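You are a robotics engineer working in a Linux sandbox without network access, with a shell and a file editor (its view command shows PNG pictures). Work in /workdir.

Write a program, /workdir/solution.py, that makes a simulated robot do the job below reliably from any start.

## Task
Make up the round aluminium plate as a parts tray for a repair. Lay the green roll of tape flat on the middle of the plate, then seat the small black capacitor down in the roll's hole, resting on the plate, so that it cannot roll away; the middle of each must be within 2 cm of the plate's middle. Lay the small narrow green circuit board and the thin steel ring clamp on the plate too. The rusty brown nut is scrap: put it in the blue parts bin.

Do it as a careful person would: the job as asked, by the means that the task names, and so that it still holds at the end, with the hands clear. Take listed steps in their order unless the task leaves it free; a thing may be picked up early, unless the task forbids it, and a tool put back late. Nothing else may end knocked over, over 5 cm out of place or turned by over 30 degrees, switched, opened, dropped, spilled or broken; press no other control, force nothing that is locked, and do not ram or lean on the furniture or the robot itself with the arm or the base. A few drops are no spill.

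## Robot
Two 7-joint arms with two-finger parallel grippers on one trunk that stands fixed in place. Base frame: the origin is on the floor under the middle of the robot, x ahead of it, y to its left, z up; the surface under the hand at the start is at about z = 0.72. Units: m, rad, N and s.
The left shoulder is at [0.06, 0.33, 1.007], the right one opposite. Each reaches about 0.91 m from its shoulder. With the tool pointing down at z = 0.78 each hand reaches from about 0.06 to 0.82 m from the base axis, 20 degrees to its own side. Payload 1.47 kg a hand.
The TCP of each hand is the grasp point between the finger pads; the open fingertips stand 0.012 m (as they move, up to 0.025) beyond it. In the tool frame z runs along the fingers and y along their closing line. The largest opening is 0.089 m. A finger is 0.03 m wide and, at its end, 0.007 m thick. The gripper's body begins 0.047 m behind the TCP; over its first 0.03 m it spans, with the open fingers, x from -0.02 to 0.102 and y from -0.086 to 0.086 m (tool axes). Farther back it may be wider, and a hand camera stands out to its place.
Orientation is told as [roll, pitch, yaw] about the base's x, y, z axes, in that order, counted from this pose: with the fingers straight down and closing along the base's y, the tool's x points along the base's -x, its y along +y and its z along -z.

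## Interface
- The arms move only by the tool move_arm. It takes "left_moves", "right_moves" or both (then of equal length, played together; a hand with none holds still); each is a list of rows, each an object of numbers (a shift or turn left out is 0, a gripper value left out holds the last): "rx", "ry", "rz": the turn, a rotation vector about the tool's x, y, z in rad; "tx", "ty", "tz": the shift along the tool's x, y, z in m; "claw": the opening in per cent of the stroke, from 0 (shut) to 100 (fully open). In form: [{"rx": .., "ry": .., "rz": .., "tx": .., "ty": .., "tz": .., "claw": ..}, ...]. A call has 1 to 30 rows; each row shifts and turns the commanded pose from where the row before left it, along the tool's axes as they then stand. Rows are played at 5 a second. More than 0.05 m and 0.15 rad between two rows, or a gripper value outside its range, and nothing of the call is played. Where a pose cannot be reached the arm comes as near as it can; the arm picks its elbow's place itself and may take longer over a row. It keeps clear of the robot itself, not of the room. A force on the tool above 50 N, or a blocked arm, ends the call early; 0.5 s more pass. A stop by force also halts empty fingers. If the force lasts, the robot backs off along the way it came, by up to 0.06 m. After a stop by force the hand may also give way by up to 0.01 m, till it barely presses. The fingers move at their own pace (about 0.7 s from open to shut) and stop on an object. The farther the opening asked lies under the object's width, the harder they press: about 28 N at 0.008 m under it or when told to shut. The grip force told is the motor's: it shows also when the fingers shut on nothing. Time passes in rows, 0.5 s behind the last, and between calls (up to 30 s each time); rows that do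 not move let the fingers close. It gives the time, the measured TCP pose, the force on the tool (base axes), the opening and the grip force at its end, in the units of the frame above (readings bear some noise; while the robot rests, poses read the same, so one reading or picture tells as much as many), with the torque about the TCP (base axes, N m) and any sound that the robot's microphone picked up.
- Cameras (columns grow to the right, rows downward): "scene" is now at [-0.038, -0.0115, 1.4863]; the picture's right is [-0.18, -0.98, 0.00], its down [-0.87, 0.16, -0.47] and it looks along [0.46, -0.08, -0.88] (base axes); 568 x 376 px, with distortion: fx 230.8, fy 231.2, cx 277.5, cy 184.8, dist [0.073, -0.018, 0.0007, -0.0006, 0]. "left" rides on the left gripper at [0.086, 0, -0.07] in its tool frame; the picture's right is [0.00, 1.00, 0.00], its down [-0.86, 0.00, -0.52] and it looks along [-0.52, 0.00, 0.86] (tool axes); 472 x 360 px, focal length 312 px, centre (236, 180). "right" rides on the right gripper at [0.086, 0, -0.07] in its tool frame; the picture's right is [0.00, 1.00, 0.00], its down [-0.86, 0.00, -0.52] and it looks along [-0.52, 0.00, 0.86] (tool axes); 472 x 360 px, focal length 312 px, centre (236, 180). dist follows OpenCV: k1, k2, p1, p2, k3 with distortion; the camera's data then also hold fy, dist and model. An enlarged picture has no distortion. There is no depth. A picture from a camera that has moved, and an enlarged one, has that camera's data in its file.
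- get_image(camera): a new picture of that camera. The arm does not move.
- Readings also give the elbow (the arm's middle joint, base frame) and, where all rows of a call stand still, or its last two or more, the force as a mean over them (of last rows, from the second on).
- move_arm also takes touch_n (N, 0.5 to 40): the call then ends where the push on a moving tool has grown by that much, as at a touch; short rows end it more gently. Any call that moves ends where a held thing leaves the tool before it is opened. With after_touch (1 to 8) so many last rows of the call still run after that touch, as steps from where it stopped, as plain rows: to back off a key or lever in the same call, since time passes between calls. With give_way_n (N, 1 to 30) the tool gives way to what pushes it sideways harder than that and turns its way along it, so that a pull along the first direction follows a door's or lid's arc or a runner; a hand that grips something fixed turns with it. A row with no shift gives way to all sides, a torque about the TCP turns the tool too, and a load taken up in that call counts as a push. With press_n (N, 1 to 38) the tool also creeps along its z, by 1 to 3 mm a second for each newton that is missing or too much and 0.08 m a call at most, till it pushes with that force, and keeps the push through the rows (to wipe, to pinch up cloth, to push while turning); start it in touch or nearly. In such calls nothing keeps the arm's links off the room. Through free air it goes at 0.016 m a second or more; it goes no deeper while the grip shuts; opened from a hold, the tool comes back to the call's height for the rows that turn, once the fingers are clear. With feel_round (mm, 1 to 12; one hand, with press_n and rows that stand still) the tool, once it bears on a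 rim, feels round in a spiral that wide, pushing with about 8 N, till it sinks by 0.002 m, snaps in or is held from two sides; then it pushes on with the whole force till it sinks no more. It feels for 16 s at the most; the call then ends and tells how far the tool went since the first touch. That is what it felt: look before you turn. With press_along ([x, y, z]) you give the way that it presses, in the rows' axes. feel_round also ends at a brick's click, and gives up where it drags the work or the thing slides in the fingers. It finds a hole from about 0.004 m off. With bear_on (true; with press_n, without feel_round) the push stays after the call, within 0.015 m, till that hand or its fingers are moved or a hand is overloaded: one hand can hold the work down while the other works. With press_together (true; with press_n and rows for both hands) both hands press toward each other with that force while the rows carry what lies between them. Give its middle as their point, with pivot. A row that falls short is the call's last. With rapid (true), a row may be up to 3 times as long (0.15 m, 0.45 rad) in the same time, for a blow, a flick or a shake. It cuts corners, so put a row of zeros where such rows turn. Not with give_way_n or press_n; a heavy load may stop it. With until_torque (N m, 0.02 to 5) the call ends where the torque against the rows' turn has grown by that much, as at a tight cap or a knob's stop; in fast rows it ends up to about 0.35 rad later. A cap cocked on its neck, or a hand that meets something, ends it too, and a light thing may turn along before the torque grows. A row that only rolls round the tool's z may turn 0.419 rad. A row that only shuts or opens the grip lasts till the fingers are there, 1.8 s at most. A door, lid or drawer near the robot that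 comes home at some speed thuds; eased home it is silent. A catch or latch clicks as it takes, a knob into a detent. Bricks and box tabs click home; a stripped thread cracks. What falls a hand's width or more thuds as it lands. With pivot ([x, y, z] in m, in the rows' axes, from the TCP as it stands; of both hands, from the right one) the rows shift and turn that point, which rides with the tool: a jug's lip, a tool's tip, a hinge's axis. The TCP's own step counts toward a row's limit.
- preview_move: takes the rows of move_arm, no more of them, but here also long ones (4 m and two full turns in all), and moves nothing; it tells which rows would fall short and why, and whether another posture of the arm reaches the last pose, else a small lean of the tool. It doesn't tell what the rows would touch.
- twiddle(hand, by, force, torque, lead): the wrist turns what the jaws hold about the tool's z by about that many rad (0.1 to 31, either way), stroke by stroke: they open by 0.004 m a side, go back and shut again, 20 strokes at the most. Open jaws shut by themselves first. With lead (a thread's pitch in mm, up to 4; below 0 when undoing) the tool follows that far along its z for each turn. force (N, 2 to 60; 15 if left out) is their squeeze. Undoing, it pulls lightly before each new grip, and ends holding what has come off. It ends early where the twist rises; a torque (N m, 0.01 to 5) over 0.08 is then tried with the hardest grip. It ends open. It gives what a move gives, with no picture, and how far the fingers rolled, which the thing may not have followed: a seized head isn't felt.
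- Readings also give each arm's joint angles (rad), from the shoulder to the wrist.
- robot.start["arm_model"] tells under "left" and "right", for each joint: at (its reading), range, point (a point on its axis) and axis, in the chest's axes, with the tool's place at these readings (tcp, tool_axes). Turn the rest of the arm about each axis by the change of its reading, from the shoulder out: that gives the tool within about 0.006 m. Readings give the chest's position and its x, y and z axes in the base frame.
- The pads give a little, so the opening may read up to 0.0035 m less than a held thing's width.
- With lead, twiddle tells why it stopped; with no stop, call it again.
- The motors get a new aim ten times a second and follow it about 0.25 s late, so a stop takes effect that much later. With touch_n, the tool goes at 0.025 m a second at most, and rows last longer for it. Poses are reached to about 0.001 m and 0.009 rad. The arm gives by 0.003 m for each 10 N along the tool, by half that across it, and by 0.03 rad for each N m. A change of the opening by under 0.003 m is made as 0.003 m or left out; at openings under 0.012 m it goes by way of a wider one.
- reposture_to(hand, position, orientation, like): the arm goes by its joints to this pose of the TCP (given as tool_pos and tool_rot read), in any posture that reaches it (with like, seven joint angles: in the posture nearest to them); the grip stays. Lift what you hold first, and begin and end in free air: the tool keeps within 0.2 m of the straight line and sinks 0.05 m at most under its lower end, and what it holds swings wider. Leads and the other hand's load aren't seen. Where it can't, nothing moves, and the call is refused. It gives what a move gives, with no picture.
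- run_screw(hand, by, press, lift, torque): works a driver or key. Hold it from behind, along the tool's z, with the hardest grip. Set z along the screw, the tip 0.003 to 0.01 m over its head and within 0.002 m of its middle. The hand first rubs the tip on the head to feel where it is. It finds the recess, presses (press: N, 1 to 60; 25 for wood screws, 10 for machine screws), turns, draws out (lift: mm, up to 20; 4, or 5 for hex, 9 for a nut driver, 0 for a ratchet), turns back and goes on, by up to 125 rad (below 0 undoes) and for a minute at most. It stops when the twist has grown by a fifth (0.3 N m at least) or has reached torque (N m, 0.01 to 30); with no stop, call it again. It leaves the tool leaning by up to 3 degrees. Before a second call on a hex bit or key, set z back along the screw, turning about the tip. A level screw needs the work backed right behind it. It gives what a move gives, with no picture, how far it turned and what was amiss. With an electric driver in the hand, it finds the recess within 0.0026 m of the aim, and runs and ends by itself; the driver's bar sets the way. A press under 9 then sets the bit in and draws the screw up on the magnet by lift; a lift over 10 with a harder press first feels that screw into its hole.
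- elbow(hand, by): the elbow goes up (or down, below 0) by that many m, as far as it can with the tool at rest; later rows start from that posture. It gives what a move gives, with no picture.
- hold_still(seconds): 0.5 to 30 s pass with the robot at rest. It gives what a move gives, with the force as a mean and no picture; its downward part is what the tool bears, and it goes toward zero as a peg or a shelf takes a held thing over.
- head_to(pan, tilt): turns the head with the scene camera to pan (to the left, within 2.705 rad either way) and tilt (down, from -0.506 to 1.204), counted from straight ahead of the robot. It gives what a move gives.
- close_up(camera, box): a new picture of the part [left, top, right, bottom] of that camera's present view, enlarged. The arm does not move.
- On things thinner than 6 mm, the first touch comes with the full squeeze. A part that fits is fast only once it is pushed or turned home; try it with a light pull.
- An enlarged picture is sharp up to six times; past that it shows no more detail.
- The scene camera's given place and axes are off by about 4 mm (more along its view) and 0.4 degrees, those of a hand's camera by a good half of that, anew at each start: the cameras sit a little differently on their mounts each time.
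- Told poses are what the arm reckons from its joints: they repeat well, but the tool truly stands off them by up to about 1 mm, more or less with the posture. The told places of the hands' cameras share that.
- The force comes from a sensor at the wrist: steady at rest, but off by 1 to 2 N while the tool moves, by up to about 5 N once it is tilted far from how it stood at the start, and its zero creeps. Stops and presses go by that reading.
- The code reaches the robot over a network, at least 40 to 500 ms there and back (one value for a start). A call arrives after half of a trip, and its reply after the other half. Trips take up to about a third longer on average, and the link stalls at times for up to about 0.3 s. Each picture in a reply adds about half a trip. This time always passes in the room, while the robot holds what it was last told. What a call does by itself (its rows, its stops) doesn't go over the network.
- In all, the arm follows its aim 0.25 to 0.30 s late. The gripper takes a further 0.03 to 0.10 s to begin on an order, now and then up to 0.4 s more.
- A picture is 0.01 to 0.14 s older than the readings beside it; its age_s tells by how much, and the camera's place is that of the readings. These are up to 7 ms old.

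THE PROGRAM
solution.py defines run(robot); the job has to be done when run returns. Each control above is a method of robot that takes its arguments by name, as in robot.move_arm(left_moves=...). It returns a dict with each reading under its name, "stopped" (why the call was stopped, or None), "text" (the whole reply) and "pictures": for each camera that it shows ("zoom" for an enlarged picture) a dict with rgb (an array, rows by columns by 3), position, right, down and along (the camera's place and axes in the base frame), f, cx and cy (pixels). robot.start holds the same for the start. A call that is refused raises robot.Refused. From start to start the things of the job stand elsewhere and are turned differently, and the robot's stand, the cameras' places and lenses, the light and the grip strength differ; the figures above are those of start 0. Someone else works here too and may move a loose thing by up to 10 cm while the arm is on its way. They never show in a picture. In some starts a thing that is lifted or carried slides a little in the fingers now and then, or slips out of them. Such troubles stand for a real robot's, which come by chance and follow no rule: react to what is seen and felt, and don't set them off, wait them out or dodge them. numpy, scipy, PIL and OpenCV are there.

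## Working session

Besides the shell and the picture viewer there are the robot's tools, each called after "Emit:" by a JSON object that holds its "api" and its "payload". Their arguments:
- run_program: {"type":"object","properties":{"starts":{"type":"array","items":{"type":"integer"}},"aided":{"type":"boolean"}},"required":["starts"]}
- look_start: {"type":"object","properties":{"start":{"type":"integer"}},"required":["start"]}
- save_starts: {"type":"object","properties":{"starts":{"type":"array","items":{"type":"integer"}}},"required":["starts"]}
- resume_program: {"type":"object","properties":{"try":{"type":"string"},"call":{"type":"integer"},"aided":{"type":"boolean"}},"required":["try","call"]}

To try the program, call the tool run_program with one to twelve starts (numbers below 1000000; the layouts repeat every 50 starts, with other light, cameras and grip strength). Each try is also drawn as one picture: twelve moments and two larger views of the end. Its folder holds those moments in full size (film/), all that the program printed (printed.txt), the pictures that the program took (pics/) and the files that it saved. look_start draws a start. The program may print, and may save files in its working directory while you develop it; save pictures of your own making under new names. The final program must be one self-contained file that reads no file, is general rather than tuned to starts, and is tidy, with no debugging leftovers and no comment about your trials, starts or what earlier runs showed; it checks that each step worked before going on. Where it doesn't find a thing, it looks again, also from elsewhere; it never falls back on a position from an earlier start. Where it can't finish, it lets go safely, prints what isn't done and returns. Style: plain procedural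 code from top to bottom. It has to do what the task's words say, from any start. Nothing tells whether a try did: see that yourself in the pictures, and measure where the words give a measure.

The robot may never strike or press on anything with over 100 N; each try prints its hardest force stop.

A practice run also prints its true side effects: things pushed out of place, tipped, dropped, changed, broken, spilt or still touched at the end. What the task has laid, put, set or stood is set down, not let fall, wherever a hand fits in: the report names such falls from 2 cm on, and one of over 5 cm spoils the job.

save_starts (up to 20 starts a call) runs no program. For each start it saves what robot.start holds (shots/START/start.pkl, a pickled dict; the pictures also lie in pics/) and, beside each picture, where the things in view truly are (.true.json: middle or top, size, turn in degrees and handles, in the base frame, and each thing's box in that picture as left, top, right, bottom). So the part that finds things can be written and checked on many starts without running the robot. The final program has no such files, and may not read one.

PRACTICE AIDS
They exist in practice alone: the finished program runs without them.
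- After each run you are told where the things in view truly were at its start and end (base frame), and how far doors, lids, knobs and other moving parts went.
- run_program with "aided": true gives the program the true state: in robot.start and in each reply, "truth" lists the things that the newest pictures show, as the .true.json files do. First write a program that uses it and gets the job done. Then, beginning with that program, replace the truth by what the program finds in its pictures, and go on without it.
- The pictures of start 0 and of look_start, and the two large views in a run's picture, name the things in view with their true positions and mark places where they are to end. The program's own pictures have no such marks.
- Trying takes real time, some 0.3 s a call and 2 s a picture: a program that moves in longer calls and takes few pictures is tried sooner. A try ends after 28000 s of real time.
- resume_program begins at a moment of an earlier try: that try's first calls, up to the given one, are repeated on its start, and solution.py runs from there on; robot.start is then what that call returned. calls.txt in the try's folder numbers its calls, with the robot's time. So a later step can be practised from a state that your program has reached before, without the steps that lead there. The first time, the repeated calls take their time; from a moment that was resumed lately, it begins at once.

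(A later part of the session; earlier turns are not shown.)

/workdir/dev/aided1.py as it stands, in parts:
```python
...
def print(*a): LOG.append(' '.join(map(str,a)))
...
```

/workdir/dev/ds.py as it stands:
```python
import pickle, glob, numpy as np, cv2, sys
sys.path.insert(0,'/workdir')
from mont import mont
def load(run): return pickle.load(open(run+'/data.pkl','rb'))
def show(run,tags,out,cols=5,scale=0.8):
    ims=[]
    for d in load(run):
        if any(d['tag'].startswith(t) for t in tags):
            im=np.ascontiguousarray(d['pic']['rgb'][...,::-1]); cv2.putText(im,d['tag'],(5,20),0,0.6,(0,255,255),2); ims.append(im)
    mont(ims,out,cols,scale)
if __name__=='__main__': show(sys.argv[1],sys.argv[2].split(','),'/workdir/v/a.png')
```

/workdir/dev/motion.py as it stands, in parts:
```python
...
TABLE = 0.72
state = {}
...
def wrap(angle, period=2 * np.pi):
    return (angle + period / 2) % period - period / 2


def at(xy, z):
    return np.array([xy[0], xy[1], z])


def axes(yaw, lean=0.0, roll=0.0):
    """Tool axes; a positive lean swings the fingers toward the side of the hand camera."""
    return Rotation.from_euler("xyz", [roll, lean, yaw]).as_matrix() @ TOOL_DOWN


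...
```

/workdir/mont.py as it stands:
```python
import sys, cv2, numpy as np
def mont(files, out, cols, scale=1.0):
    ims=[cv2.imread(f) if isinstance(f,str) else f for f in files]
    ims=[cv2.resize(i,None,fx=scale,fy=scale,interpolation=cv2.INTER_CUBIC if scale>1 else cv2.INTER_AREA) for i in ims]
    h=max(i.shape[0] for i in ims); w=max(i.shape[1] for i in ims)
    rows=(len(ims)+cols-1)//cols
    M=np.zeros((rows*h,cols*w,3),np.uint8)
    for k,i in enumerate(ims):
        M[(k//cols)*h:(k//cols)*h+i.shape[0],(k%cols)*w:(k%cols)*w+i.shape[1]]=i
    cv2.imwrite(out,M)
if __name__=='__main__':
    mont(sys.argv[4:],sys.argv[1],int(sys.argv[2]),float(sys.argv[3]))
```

View /workdir/v/a.png

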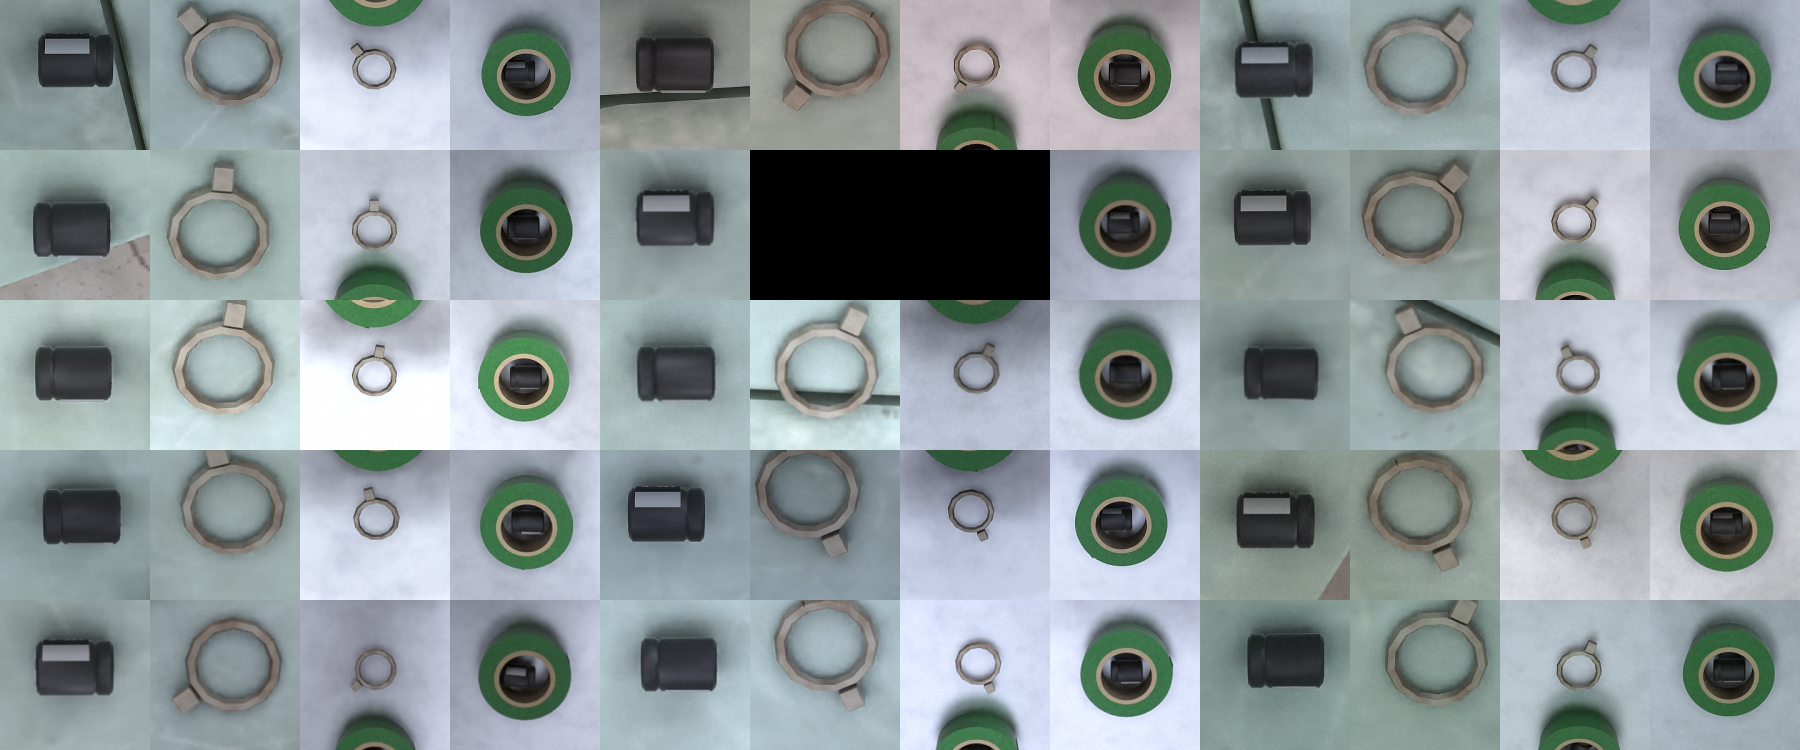

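```bash
cd /workdir; cat > /tmp/sl.py <<'E'
import sys; sys.path.insert(0,'/workdir/dev')
from ds import *
from motion import axes
N={'tape':'insulating tape','capacitor':'small black capacitor','board':'green circuit board','clamp':'steel neck clamp','nut':'rusty nut'}
for run in sorted(glob.glob(sys.argv[1])):
    D=load(run); prev={}
    for d in D:
        w=d['tag'].split()
        if d['tag']=='bin held': w=['over','nut']
        if w[0] in('held','over','down') and w[1] in N:
            t=[t for t in d['truth'] if t['name']==N[w[1]]]
            if not t: continue
            t=t[0]; h=min(('left','right'),key=lambda h:np.linalg.norm(np.array(d['reading'][h+'_tool_pos'])-t['centre']))
            r=d['reading'][h+'_tool_rot']; o=axes(r[2],r[1],r[0]).T@(np.array(t['centre'])-d['reading'][h+'_tool_pos'])*1000
            if w[0]!='held' and (np.linalg.norm(o-prev[w[1]])>1.8 or t['tilt']>3): print(run[-7:],d['tag'],prev[w[1]].round(1),o.round(1),t['tilt'])
            prev[w[1]]=o
E
python3 /tmp/sl.py '/workdir/runs/00[678]_*'
cat > dev/vision.py <<'E'


# ---------------------------------------------------------------- seeing
PLATE_RADIUS, PLATE_RIM = 0.148, 0.017
BIN_SIZE = np.array([0.235, 0.15, 0.125])
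TAPE_HEIGHT = 0.019
TURNS = np.linspace(0, 2 * np.pi, 48, endpoint=False)


def project(picture, points):
    rays = np.asarray(points) - picture["position"]
    depth = np.maximum(rays @ picture["along"], 1e-3)
    return np.stack([picture["cx"] + picture["f"] * (rays @ picture["right"]) / depth,
                     picture["cy"] + picture["f"] * (rays @ picture["down"]) / depth], -1)


def plan_view(picture, z, centre=None, half=0.45, pitch=None):
    """The picture laid out on the level z as a map (rows along x), with the colour cues of the parts."""
    eye, (height, width) = picture["position"], picture["rgb"].shape[:2]
    corners = np.array([[0, 0], [width, 0], [0, height], [width, height], [width / 2, height / 2]])
    rays = (picture["along"] + np.outer(corners[:, 0] - picture["cx"], picture["right"]) / picture["f"]
            + np.outer(corners[:, 1] - picture["cy"], picture["down"]) / picture["f"])
    ground = eye[:2] + rays[:, :2] * ((z - eye[2]) / np.minimum(rays[:, 2], -0.2))[:, None]
    centre = ground[4] if centre is None else centre
    low = np.minimum(np.maximum(ground.min(0), centre - half), centre - 0.03)
    high = np.maximum(np.minimum(ground.max(0), centre + half), centre + 0.03)
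    pixel = np.linalg.norm(at(centre, z) - eye) / picture["f"]
    pitch = pitch or float(np.clip(pixel, 0.0004, 0.001))
    xs, ys = np.meshgrid(np.arange(low[0], high[0], pitch), np.arange(low[1], high[1], pitch), indexing="ij")
    uv = project(picture, np.stack([xs, ys, np.full_like(xs, z)], -1)).astype(np.float32) - 0.5
    seen = (uv[..., 0] > 0) & (uv[..., 0] < width - 1) & (uv[..., 1] > 0) & (uv[..., 1] < height - 1)
    smooth = cv2.GaussianBlur(picture["rgb"].astype(np.float32), (0, 0), max(0.7, 0.5 * pitch / pixel))
    red, green, blue = cv2.split(np.log(cv2.remap(smooth, uv, None, cv2.INTER_LINEAR, borderMode=cv2.BORDER_REPLICATE) + 6))
    light, warm, pink = (red + green + blue) / 3, red - blue, (red + blue) / 2 - green
    pale = seen & (np.abs(warm + 0.08) < 0.2) & (np.abs(pink + 0.02) < 0.11)
    pale = pale if pale.sum() > 100 else np.ones_like(seen)
    bright = np.percentile(light[pale], 80)
    warm = warm - np.median(warm[pale & (light >= bright - 0.25)])
    bare = seen & (light > bright - 0.65) & (np.abs(warm - 0.01) < 0.11) & (np.abs(pink + 0.02) < 0.11)
    return {"eye": eye, "z": z, "origin": low, "pitch": pitch, "xy": np.stack([xs, ys], -1),
            "seen": seen.astype(np.float32), "bare": bare.astype(np.float32), "warm": warm, "light": light,
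            "dark": np.clip(bright - light - 0.25, 0, 0.7) / 0.7,
            "green": np.clip(-pink - 0.07, 0, 0.3) / 0.3,
            "steel": np.clip(warm, -0.05, 0.2) / 0.2,
            "blue": np.clip(blue - green - 0.2, 0, 0.2) / 0.2,
            "metal": np.clip(pink + 0.08, 0, 0.09) / 0.075 * bare}


def sample(view, cue, points):
    """A cue at points of the map, given as an array of shape (..., n, 2)."""
    cells = ((points - view["origin"]) / view["pitch"]).astype(np.float32).reshape(-1, points.shape[-2], 2)
    border = cv2.BORDER_CONSTANT if cue in ("seen", "bare") else cv2.BORDER_REPLICATE
    values = cv2.remap(view[cue], np.ascontiguousarray(cells[..., ::-1]), None, cv2.INTER_LINEAR, borderMode=border)
    return values.reshape(points.shape[:-1])


def on_map(view, points):
    """Where points in space appear on the map."""
    eye = view["eye"]
    return eye[:2] + (points[:, :2] - eye[:2]) * ((eye[2] - view["z"]) / (eye[2] - points[:, 2:]))


def circle(radius, z, turns=TURNS):
    return np.c_[radius * np.cos(turns), radius * np.sin(turns), np.full(len(turns), z)]


def box(length, width, z):
    return np.array([[x * length / 2, y * width / 2, z] for x in (-1, 1) for y in (-1, 1)])


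def barrel(x):
    return np.c_[np.full(len(TURNS), x), 0.008 * np.cos(TURNS), 0.008 + 0.008 * np.sin(TURNS)]


# Each shape: its colour cue, its turn of symmetry (0 if round), and its outlines as
# (corner points, +1 if the cue lies inside the outline and -1 if outside).
SHAPES = {
    "tape": ("green", 0, [(np.r_[circle(0.0305, 0), circle(0.0305, TAPE_HEIGHT)], 1), (circle(0.0197, TAPE_HEIGHT), -1)]),
    "board": ("green", np.pi, [(box(0.085, 0.02, 0.0066), 1)]),
    "capacitor": ("dark", np.pi, [(np.r_[barrel(-0.0107), barrel(0.0107)], 1)]),
    "upright capacitor": ("dark", 0, [(np.r_[circle(0.008, 0), circle(0.008, 0.0215)], 1)]),
    "nut": ("dark", np.pi / 3, [(np.r_[circle(0.012, 0, TURNS[::8]), circle(0.012, 0.012, TURNS[::8])], 1)]),
    "clamp": ("steel", 0, [(circle(0.0155, 0.002), 1), (circle(0.012, 0.002), -1)]),
    "plate": ("metal", 0, [(circle(PLATE_RADIUS, PLATE_RIM), 1)]),
    "bin": ("blue", np.pi, [(np.r_[box(*BIN_SIZE), box(0.2, 0.125, 0)], 1)]),
}


def outline(view, shape, xy, floor, yaw):
    """Evenly spaced points of a shape's outlines on the map, and their normals away from the cue."""
    turn = np.array([[np.cos(yaw), np.sin(yaw), 0], [-np.sin(yaw), np.cos(yaw), 0], [0, 0, 1]])
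    points, normals = [], []
    for corners, sense in SHAPES[shape][2]:
        flat = on_map(view, corners @ turn + at(xy, floor))
        hull = flat[cv2.convexHull((1000 * (flat - xy)).astype(np.float32), returnPoints=False)[:, 0]]
        sides = np.roll(hull, -1, 0) - hull
        lengths = np.linalg.norm(sides, axis=1)
        ends = np.cumsum(lengths)
        along = (np.arange(96) + 0.5) / 96 * ends[-1]
        side = np.searchsorted(ends, along)
        heading = sides[side] / lengths[side, None]
        points.append(hull[side] + heading * (along - ends[side] + lengths[side])[:, None])
        normals.append(sense * np.c_[heading[:, 1], -heading[:, 0]])
    return np.concatenate(points), np.concatenate(normals)


def grid(half, step):
    line = np.arange(-half, half + step / 2, step)
    return np.stack(np.meshgrid(line, line), -1).reshape(-1, 2)


def best_pose(view, shape, xy, floor, yaws, shifts, gaps):
    """The shift and yaw at which the cue steps most sharply across the shape's outlines."""
    cue, best = SHAPES[shape][0], (-np.inf, xy, 0.0)
    for yaw in yaws:
        points, normals = outline(view, shape, xy, floor, yaw)
        points = points + shifts[:, None]
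        steps = sum(sample(view, cue, points - gap * normals) - sample(view, cue, points + gap * normals) for gap in gaps)
        scores = (steps * sample(view, "seen", points)).mean(1) / len(gaps)
        if scores.max() > best[0]:
            best = (float(scores.max()), xy + shifts[scores.argmax()], yaw)
    return best


def fit(view, shape, xy, floor, span=0.009):
    """Fit a shape near xy, from coarse to fine."""
    period = SHAPES[shape][1]
    gap = {"clamp": 0.0017, "plate": 0.006, "bin": 0.008}.get(shape, 0.0025)
    yaws = np.arange(0, period, 0.12) if period else [0.0]
    score, xy, yaw = best_pose(view, shape, xy, floor, yaws, grid(span, 0.6 * gap), (gap,))
    for step, turn in ((0.25 * gap, 0.04), (0.07 * gap, 0.012)):
        yaws = yaw + turn * np.arange(-2, 3) if period else [0.0]
        _, xy, yaw = best_pose(view, shape, xy, floor, yaws, grid(4 * step, step), (0.3 * gap, 0.7 * gap))
    score = best_pose(view, shape, xy, floor, [yaw], np.zeros((1, 2)), (0.8 * gap,))[0]
    return {"shape": shape, "xy": xy, "floor": floor, "yaw": yaw, "score": score}


def peaks(view, name, count):
    """The places where the cue of a thing stands out most from its surroundings."""
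    cue = SHAPES[name][0]
    pitch = {"plate": 0.006, "bin": 0.006, "clamp": 0.001}.get(name, 0.002)
    scale = view["pitch"] / pitch
    shrink = lambda image: cv2.resize(image, None, fx=scale, fy=scale, interpolation=cv2.INTER_AREA)
    small = shrink(view[cue] * view["seen"])
    size = {"plate": 0.18, "bin": 0.18, "board": 0.056, "tape": 0.046}.get(name, 0.024)
    x, y = np.meshgrid(*[np.arange(-round(size / pitch), round(size / pitch) + 1) * pitch] * 2, indexing="ij")
    if name == "board":
        bars = [(np.abs(x * np.cos(a) + y * np.sin(a)), np.abs(y * np.cos(a) - x * np.sin(a))) for a in TURNS[:24:2]]
        kernels = [((u < 0.042) & (v < 0.009), (u < 0.052) & (v < 0.02) & ((u > 0.045) | (v > 0.012))) for u, v in bars]
    else:
        r = np.hypot(x, y)
        inner, outer = {"tape": (0.02, 0.031), "clamp": (0.012, 0.0155), "plate": (0.09, 0.145), "bin": (0, 0.11)}.get(name, (0, 0.009))
        hole = (r < 0.85 * inner) if name in ("tape", "clamp") else False
        kernels = [((r >= inner) & (r < outer), hole | ((r > 1.15 * outer) & (r < size)))]
    response = np.max([cv2.filter2D(small, -1, (a / a.sum() - b / b.sum()).astype(np.float32), borderType=cv2.BORDER_REPLICATE)
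                       for a, b in kernels], 0)
    found = []
    for _ in range(count):
        row, column = np.unravel_index(response.argmax(), response.shape)
        if response[row, column] < 0.15:
            break
        found.append(view["origin"] + (np.array([row, column]) + 0.5) * pitch - view["pitch"] / 2)
        cv2.circle(response, (int(column), int(row)), int(size / pitch * 0.8), 0, -1)
    return found


def floor_at(xy):
    """The height of what a thing at xy rests on: the bench, or the shallow dish of the plate."""
    if "plate" not in state:
        return TABLE
    out = np.linalg.norm(xy - state["plate"]["xy"])
    return TABLE + (0.0 if out > PLATE_RADIUS else float(np.interp(out, [0.09, 0.107, 0.132, 0.148], [0.002, 0.005, 0.012, 0.017])))


def recognise(view, name, xy):
    """Fit a part at xy and weigh the fit by its colour and by the bare ground round it."""
    shapes = ("capacitor", "upright capacitor") if name == "capacitor" else (name,)
    fits = [fit(view, shape, xy, floor_at(xy)) for shape in shapes]
    part = max(fits, key=lambda f: f["score"] - 0.06 * (f["shape"] != name))
    points, normals = outline(view, part["shape"], part["xy"], part["floor"], part["yaw"])
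    rim, outward = points[:96], normals[:96]
    part["bare"] = float(sample(view, "bare", rim + 0.008 * outward).mean())
    part["warm"] = float(np.median(sample(view, "warm", rim - 0.0018 * outward)))
    part["inner"] = float(np.mean([sample(view, SHAPES[name][0], rim - d * outward).mean() for d in (0.002, 0.004, 0.006)]))
    if name == "clamp":
        lobe = [sample(view, "steel", on_map(view, circle(r, 0.004) + at(part["xy"], part["floor"]))) for r in (0.0175, 0.02)]
        lobe = lobe[0] + lobe[1]
        part["yaw"] = TURNS[np.argmax(lobe + np.roll(lobe, 1) + np.roll(lobe, -1))]
    return part


def find_in(picture, name, centre=None, half=0.45):
    view = plan_view(picture, TABLE + {"tape": 0.017, "clamp": 0.002}.get(name, 0.007), centre, half)
    return sorted((recognise(view, name, xy) for xy in peaks(view, name, 6)), key=lambda f: -f["score"])
E
cat > dev/ev.py <<'E'
import sys,time; sys.path.insert(0,'/workdir/dev')
from ds import *
exec(open('/workdir/dev/motion.py').read()); exec(open('/workdir/dev/vision.py').read())
N={'tape':'insulating tape','capacitor':'small black capacitor','board':'green circuit board','clamp':'steel neck clamp','nut':'rusty nut','plate':'aluminium plate','bin':'salvage bin'}
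rows=[]
t0=time.time();n=0
for run in sorted(glob.glob(sys.argv[1])):
    D=load(run); T={}
    for d in D:
        T.update({k:t for t in d['truth'] for k in N if N[k]==t['name']})
        state['plate']={'xy':np.array(T['plate']['centre'][:2])}
        tag=d['tag']; w=tag.split()
        if tag in('start tile','end tile') or tag.startswith('hover full'): names=['tape','capacitor','board','clamp','nut']
        elif w[0] in('hover','low','placed'): names=[w[-1]]
        else: continue
        kind=tag if 'tile' in tag else 'full' if 'full' in tag else w[0]
        for name in names:
            c=np.array(T[name]['centre']); uv=project(d['pic'],c); H,W=d['pic']['rgb'].shape[:2]
            vis=30<uv[0]<W-30 and 30<uv[1]<H-30
            F=find_in(d['pic'],name); n+=1; hit=False
            for f in F:
                e=f['xy']-c[:2]; ok=np.linalg.norm(e)<0.025
                if ok and hit: continue
                hit|=ok
                per={'nut':np.pi/3,'clamp':2*np.pi,'tape':1}.get(name,np.pi)
                rows.append(dict(run=run[-11:],kind=kind,tag=tag,name=name,ok=ok,vis=vis,e=e,ey=wrap(f['yaw']-np.radians(T[name]['yaw']),per),**f))
            if vis and not hit: rows.append(dict(run=run[-11:],kind=kind,tag=tag,name=name,ok=True,vis=True,score=-1,miss=1,xy=c[:2]))
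print((time.time()-t0)/n,'s per find')
pickle.dump(rows,open('/tmp/rows.pkl','wb'))
E
cat > dev/rep.py <<'E'
import pickle,numpy as np
R=pickle.load(open('/tmp/rows.pkl','rb'))
q=lambda v:' '.join('%.2f'%x for x in np.percentile(v,[0,5,50,100])) if len(v) else '-'
for name in ['tape','capacitor','board','clamp','nut']:
    for kind in ['start tile','end tile','full','hover','low','placed']:
        A=[r for r in R if r['name']==name and r['kind']==kind]
        P=[r for r in A if r['ok'] and r['vis'] and 'miss' not in r]; M=[r for r in A if 'miss' in r]; F=[r for r in A if not r['ok'] and r['bare']>0.35]
        if not P: continue
        print(name[:5],kind[:5].ljust(5),'n',len(P),'miss',len(M),'| score',q([r['score'] for r in P]),'| bare %.2f'%min(r['bare'] for r in P),'| warm %.2f %.2f'%(min(r['warm'] for r in P),max(r['warm'] for r in P)),'| err %.1f %.1f'%tuple(np.percentile([1000*np.linalg.norm(r['e']) for r in P],[50,100])),'| yaw %.2f'%max(abs(r['ey']) for r in P),'| up',sum(r['shape']!=name for r in P),'| FP',[round(r['score'],2) for r in sorted(F,key=lambda r:-r['score']) if name not in('nut','capacitor') or (r['warm']>0.12)==(name=='nut')][:3])
E
time python3 dev/ev.py '/workdir/runs/00[678]_*'; python3 dev/rep.py
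```

```text
start19 over capacitor [ 0.   0.2 24.3] [-0.  -1.6 25.3] 0
start31 over capacitor [ 0.7 -0.6 24.5] [ 1.5 -0.5 26.6] 0
_start9 bin held [ 0.2  0.2 21.3] [-0.9 -0.9 19.9] 0
_start1 over capacitor [-0.4 -0.1 23.5] [-0.  -0.5 23.6] 109
_start1 down capacitor [-0.  -0.5 23.6] [ 0.1  0.1 23.7] 109
start10 over tape [ 0.7  0.6 14.2] [-1.2 -0.2 12.9] 0
_start3 over board [-5.9 -0.5 25.9] [-5.3 -1.1 27. ] 5
start31 bin held [ 0.7 -0.1 19.9] [ 0.2  0.3 23.1] 0
0.08779290951760053 s per find
tape start n 20 miss 0 | score 0.84 0.85 0.92 0.97 | bare 0.88 | warm -0.05 -0.03 | err 5.4 16.2 | yaw 0.49 | up 0 | FP [0.13, 0.13, 0.13]
tape end t n 16 miss 0 | score 0.80 0.80 0.89 0.92 | bare 0.68 | warm -0.05 -0.02 | err 4.7 15.2 | yaw 0.49 | up 0 | FP [0.22, 0.2, 0.2]
tape full  n 17 miss 0 | score 0.68 0.72 0.96 0.98 | bare 0.97 | warm -0.05 -0.03 | err 1.8 5.1 | yaw 0.49 | up 0 | FP [0.16, 0.14, 0.13]
tape hover n 17 miss 0 | score 0.71 0.72 0.96 0.98 | bare 0.98 | warm -0.05 -0.02 | err 2.2 4.8 | yaw 0.49 | up 0 | FP []
tape low   n 15 miss 0 | score 0.55 0.56 0.92 0.98 | bare 0.78 | warm -0.05 -0.02 | err 2.8 6.8 | yaw 0.49 | up 0 | FP [0.07]
tape place n 15 miss 0 | score 0.80 0.80 0.92 0.94 | bare 0.94 | warm -0.12 -0.02 | err 2.4 4.7 | yaw 0.49 | up 0 | FP []
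capac start n 20 miss 0 | score 0.51 0.52 0.71 0.87 | bare 0.92 | warm -0.05 0.01 | err 5.5 15.1 | yaw 0.92 | up 0 | FP [0.59, 0.58, 0.58]
capac end t n 3 miss 13 | score 0.31 0.31 0.35 0.36 | bare 0.45 | warm -0.04 -0.02 | err 21.4 22.8 | yaw 0.72 | up 0 | FP [0.67, 0.67, 0.64]
capac full  n 22 miss 1 | score 0.52 0.55 0.72 0.88 | bare 0.36 | warm -0.13 0.00 | err 2.5 7.0 | yaw 0.34 | up 0 | FP [0.72, 0.72, 0.71]
capac hover n 16 miss 0 | score 0.60 0.64 0.82 0.89 | bare 0.87 | warm -0.02 0.01 | err 2.1 5.6 | yaw 0.34 | up 0 | FP [0.36, 0.34, 0.33]
capac low   n 15 miss 0 | score 0.63 0.63 0.76 0.82 | bare 0.80 | warm -0.02 0.03 | err 2.0 5.4 | yaw 0.05 | up 0 | FP [0.57, 0.56, 0.54]
capac place n 14 miss 1 | score 0.26 0.26 0.36 0.45 | bare 0.00 | warm -0.08 0.04 | err 24.1 25.0 | yaw 1.52 | up 0 | FP [0.53, 0.44, 0.42]
board start n 19 miss 0 | score 0.26 0.26 0.54 0.89 | bare 0.73 | warm -0.25 -0.08 | err 5.4 22.3 | yaw 0.03 | up 0 | FP [0.48, 0.48, 0.46]
board end t n 14 miss 0 | score 0.55 0.64 0.86 0.98 | bare 0.85 | warm -0.36 -0.20 | err 5.5 14.0 | yaw 0.02 | up 0 | FP [0.54, 0.52, 0.51]
board full  n 23 miss 3 | score 0.46 0.47 0.82 0.99 | bare 0.61 | warm -0.36 -0.10 | err 1.3 5.0 | yaw 0.03 | up 0 | FP [0.53, 0.53, 0.52]
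board hover n 18 miss 0 | score 0.59 0.63 0.91 0.98 | bare 0.78 | warm -0.41 -0.14 | err 1.5 5.2 | yaw 0.01 | up 0 | FP [0.54, 0.54, 0.53]
board low   n 18 miss 0 | score 0.33 0.41 0.81 0.96 | bare 0.76 | warm -0.43 -0.10 | err 1.7 7.1 | yaw 0.01 | up 0 | FP [0.54, 0.54, 0.54]
board place n 15 miss 0 | score 0.62 0.71 0.89 1.00 | bare 1.00 | warm -0.39 -0.15 | err 1.6 5.2 | yaw 0.01 | up 0 | FP [0.53, 0.52, 0.49]
clamp start n 23 miss 0 | score 0.41 0.42 0.50 0.65 | bare 0.92 | warm 0.13 0.18 | err 6.2 23.3 | yaw 3.13 | up 0 | FP [0.19, 0.18, 0.17]
clamp end t n 15 miss 0 | score 0.45 0.46 0.55 0.74 | bare 0.88 | warm 0.12 0.18 | err 6.4 15.9 | yaw 3.13 | up 0 | FP [0.19, 0.18, 0.18]
clamp full  n 26 miss 0 | score 0.49 0.52 0.68 0.82 | bare 0.61 | warm 0.16 0.20 | err 3.7 10.8 | yaw 3.13 | up 0 | FP [0.17, 0.17, 0.17]
clamp hover n 14 miss 0 | score 0.64 0.65 0.89 0.97 | bare 0.93 | warm 0.18 0.23 | err 3.3 8.3 | yaw 3.13 | up 0 | FP [0.15, 0.14, 0.13]
clamp low   n 14 miss 0 | score 0.49 0.50 0.86 1.01 | bare 0.94 | warm 0.19 0.23 | err 3.4 8.4 | yaw 3.13 | up 0 | FP [0.15, 0.15, 0.14]
clamp place n 14 miss 0 | score 0.65 0.67 0.84 0.90 | bare 0.93 | warm 0.12 0.22 | err 3.4 8.4 | yaw 3.13 | up 0 | FP [0.14, 0.14, 0.1]
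nut start n 20 miss 0 | score 0.64 0.78 0.91 0.94 | bare 0.95 | warm 0.16 0.27 | err 5.9 15.0 | yaw 0.52 | up 0 | FP [0.42, 0.4, 0.4]
nut end t n 1 miss 0 | score 0.90 0.90 0.90 0.90 | bare 1.00 | warm 0.26 0.26 | err 13.9 13.9 | yaw 0.51 | up 0 | FP [0.41, 0.41, 0.4]
nut full  n 39 miss 3 | score 0.71 0.83 0.89 0.97 | bare 0.96 | warm 0.14 0.26 | err 2.3 10.1 | yaw 0.52 | up 0 | FP [0.52, 0.38, 0.32]
nut hover n 28 miss 0 | score 0.73 0.82 0.86 0.92 | bare 0.96 | warm 0.22 0.28 | err 2.2 4.6 | yaw 0.52 | up 0 | FP []
nut low   n 25 miss 0 | score 0.77 0.83 0.88 0.91 | bare 0.95 | warm 0.21 0.29 | err 2.2 5.1 | yaw 0.52 | up 0 | FP []
nut place n 12 miss 13 | score 0.80 0.80 0.86 0.93 | bare 1.00 | warm 0.23 0.29 | err 1.9 3.6 | yaw 0.52 | up 0 | FP []
real	1m55.565s
user	1m54.886s
sys	0m2.550s
```

```bash
cd /workdir
sed -i "s/rows.append(dict(run=run\[-11:\],kind=kind/rows.append(dict(run=run,idx=idx,kind=kind/g; s/for d in D:/for idx,d in enumerate(D):/" dev/ev.py
cat > dev/vw.py <<'E'
import sys; sys.path.insert(0,'/workdir/dev')
from ds import *
exec(open('/workdir/dev/motion.py').read()); exec(open('/workdir/dev/vision.py').read())
R=pickle.load(open('/tmp/rows.pkl','rb'))
cache={}
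def crop(r):
    if r['run'] not in cache: cache.clear(); cache[r['run']]=load(r['run'])
    pic=cache[r['run']][r['idx']]['pic']; z=0.727
    h=0.06 if r['name'] in('board','tape') else 0.035
    xs,ys=np.meshgrid(np.linspace(-h,h,150)+r['xy'][0],np.linspace(-h,h,150)+r['xy'][1],indexing='ij')
    uv=project(pic,np.stack([xs,ys,xs*0+z],-1)).astype(np.float32)-0.5
    im=cv2.remap(np.ascontiguousarray(pic['rgb'][...,::-1]),uv,None,cv2.INTER_LINEAR)
    if 'shape' in r:
        p,_=outline({'eye':pic['position'],'z':z},r['shape'],r['xy'],r['floor'],r['yaw'])
        for a in ((p-r['xy']+h)/(2*h)*149)[::3]: cv2.circle(im,(int(round(a[1])),int(round(a[0]))),0,(0,0,255),-1)
    cv2.putText(im,'%s %s %.2f'%(r['run'].split('start')[1],r['kind'][:3],r['score']),(2,12),0,0.42,(0,255,255),1)
    if 'bare' in r: cv2.putText(im,'b%.2f w%.2f i%.2f'%(r['bare'],r['warm'],r['inner']),(2,145),0,0.42,(0,255,255),1)
    return im
def pick(f,key,n=12):
    L=sorted([r for r in R if f(r)],key=key); out=[];seen={}
    for r in L:
        k=(r['run'],tuple((r['xy']*30).round()))
        if k in seen: continue
        seen[k]=1; out.append(r)
        if len(out)==n: break
    return [crop(r) for r in out]+[np.zeros((150,150,3),np.uint8)]*(n-len(out))
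tp=lambda n:(lambda r:r['name']==n and r['ok'] and r['vis'] and not(n in('capacitor','nut') and r['kind'] in('end tile','placed')))
fp=lambda n:(lambda r:r['name']==n and not r['ok'] and r['bare']>0.35 and (n not in('nut','capacitor') or (r['warm']>0.12)==(n=='nut')))
lo=lambda r:r['score']; hi=lambda r:-r['score']
mont(eval(sys.argv[1]),'/workdir/v/a.png',12)
E
python3 dev/ev.py '/workdir/runs/00[678]_*'; python3 dev/vw.py "pick(tp('capacitor'),lo)+pick(fp('capacitor'),hi)+pick(tp('board'),lo)+pick(fp('board'),hi)+pick(lambda r:tp('nut')(r) and r['kind']=='hover',lambda r:-abs(r.get('ey',0)))+pick(tp('nut'),lo)+pick(lambda r:tp('clamp')(r) and r['kind']=='hover',lo)"
```

```text
0.09749157485032209 s per find
```

View /workdir/v/a.png

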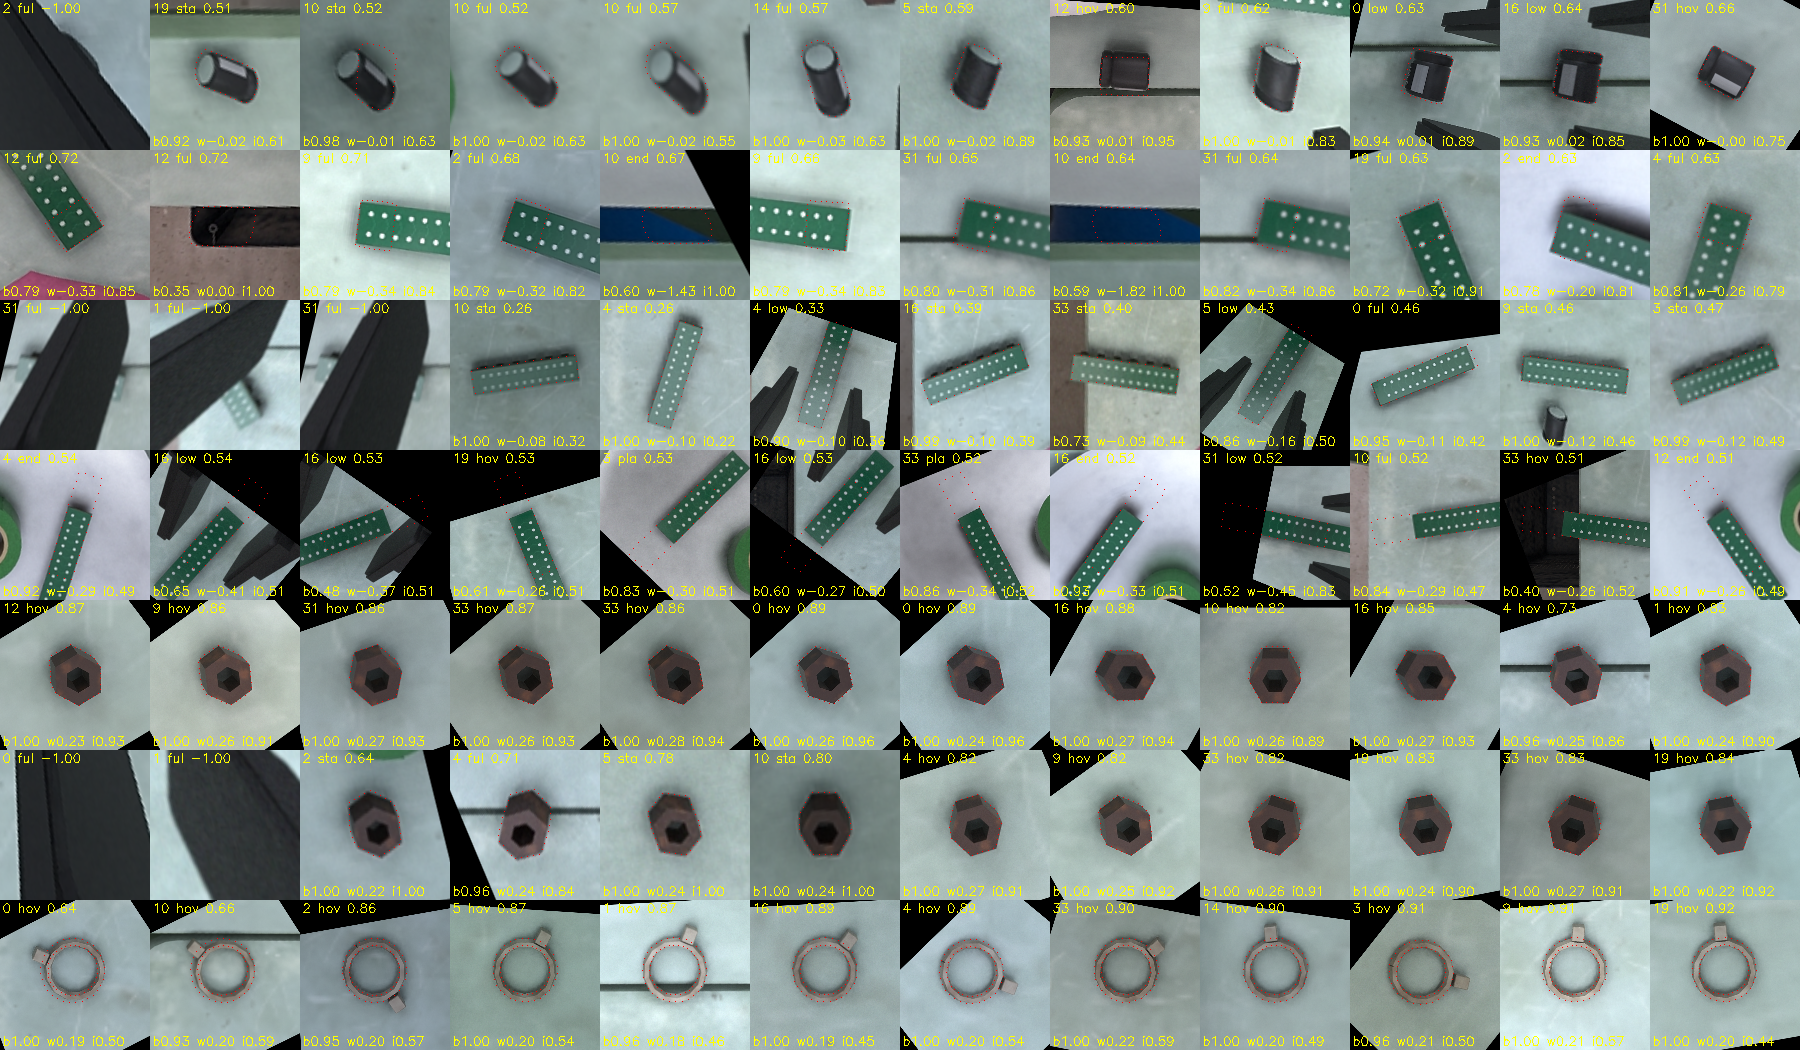

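```bash
cd /workdir; cat > /tmp/cal.py <<'E'
import sys; sys.path.insert(0,'/workdir/dev')
from ds import *
exec(open('/workdir/dev/motion.py').read()); exec(open('/workdir/dev/vision.py').read())
A=[]
for s in range(35):
    d=pickle.load(open(f'/workdir/shots/{s}/start.pkl','rb'))
    for h in ('left','right'):
        p=d['pictures'][h]; r=d[h+'_tool_rot']; R=axes(r[2],r[1],r[0])
        A.append([*(R.T@(p['position']-d[h+'_tool_pos'])),*(R.T@p['along']),p['f'],p['cx'],p['cy'],*p['rgb'].shape[:2],d[h+'_gripper_width'],d['pictures']['scene']['f'],*d['pictures']['scene']['rgb'].shape[:2],*d['pictures']['scene']['dist'][:2]])
np.set_printoptions(suppress=True,linewidth=200,precision=4)
A=np.array(A,float); print(A.min(0)); print(A.max(0))
ims=[]
for run in ['/workdir/runs/008_start3','/workdir/runs/008_start5']:
  for d in load(run):
    if d['tag']=='hover full tape':
        im=cv2.resize(d['pic']['rgb'][200:,:,::-1],None,fx=3.5,fy=3.5,interpolation=cv2.INTER_CUBIC)
        r=d['reading']['left_tool_rot']; R=axes(r[2],r[1],r[0]); w=0.0888/2
        for s in (1,-1):
            P=np.array([[0.015,s*(w+0.007),0.0124],[0.015,s*w,0.0124],[-0.015,s*w,0.0124],[-0.015,s*w,-0.015]])@R.T+d['reading']['left_tool_pos']
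            cv2.polylines(im,[((project(d['pic'],P)-[0,200])*3.5).astype(np.int32)],False,(0,0,255),1)
        ims.append(np.clip(im*1.5,0,255).astype(np.uint8)); break
mont(ims,'/workdir/v/a.png',1)
E
python3 /tmp/cal.py
```

```text
[  0.0849  -0.0009  -0.0709  -0.5201  -0.0021   0.8541 311.9    236.     180.     360.     472.       0.0887 207.5    376.     568.       0.073   -0.018 ]
[  0.0864   0.0008  -0.0689  -0.5133   0.0033   0.8582 311.9    236.     180.     360.     472.       0.089  289.1    376.     568.       0.073   -0.018 ]
```

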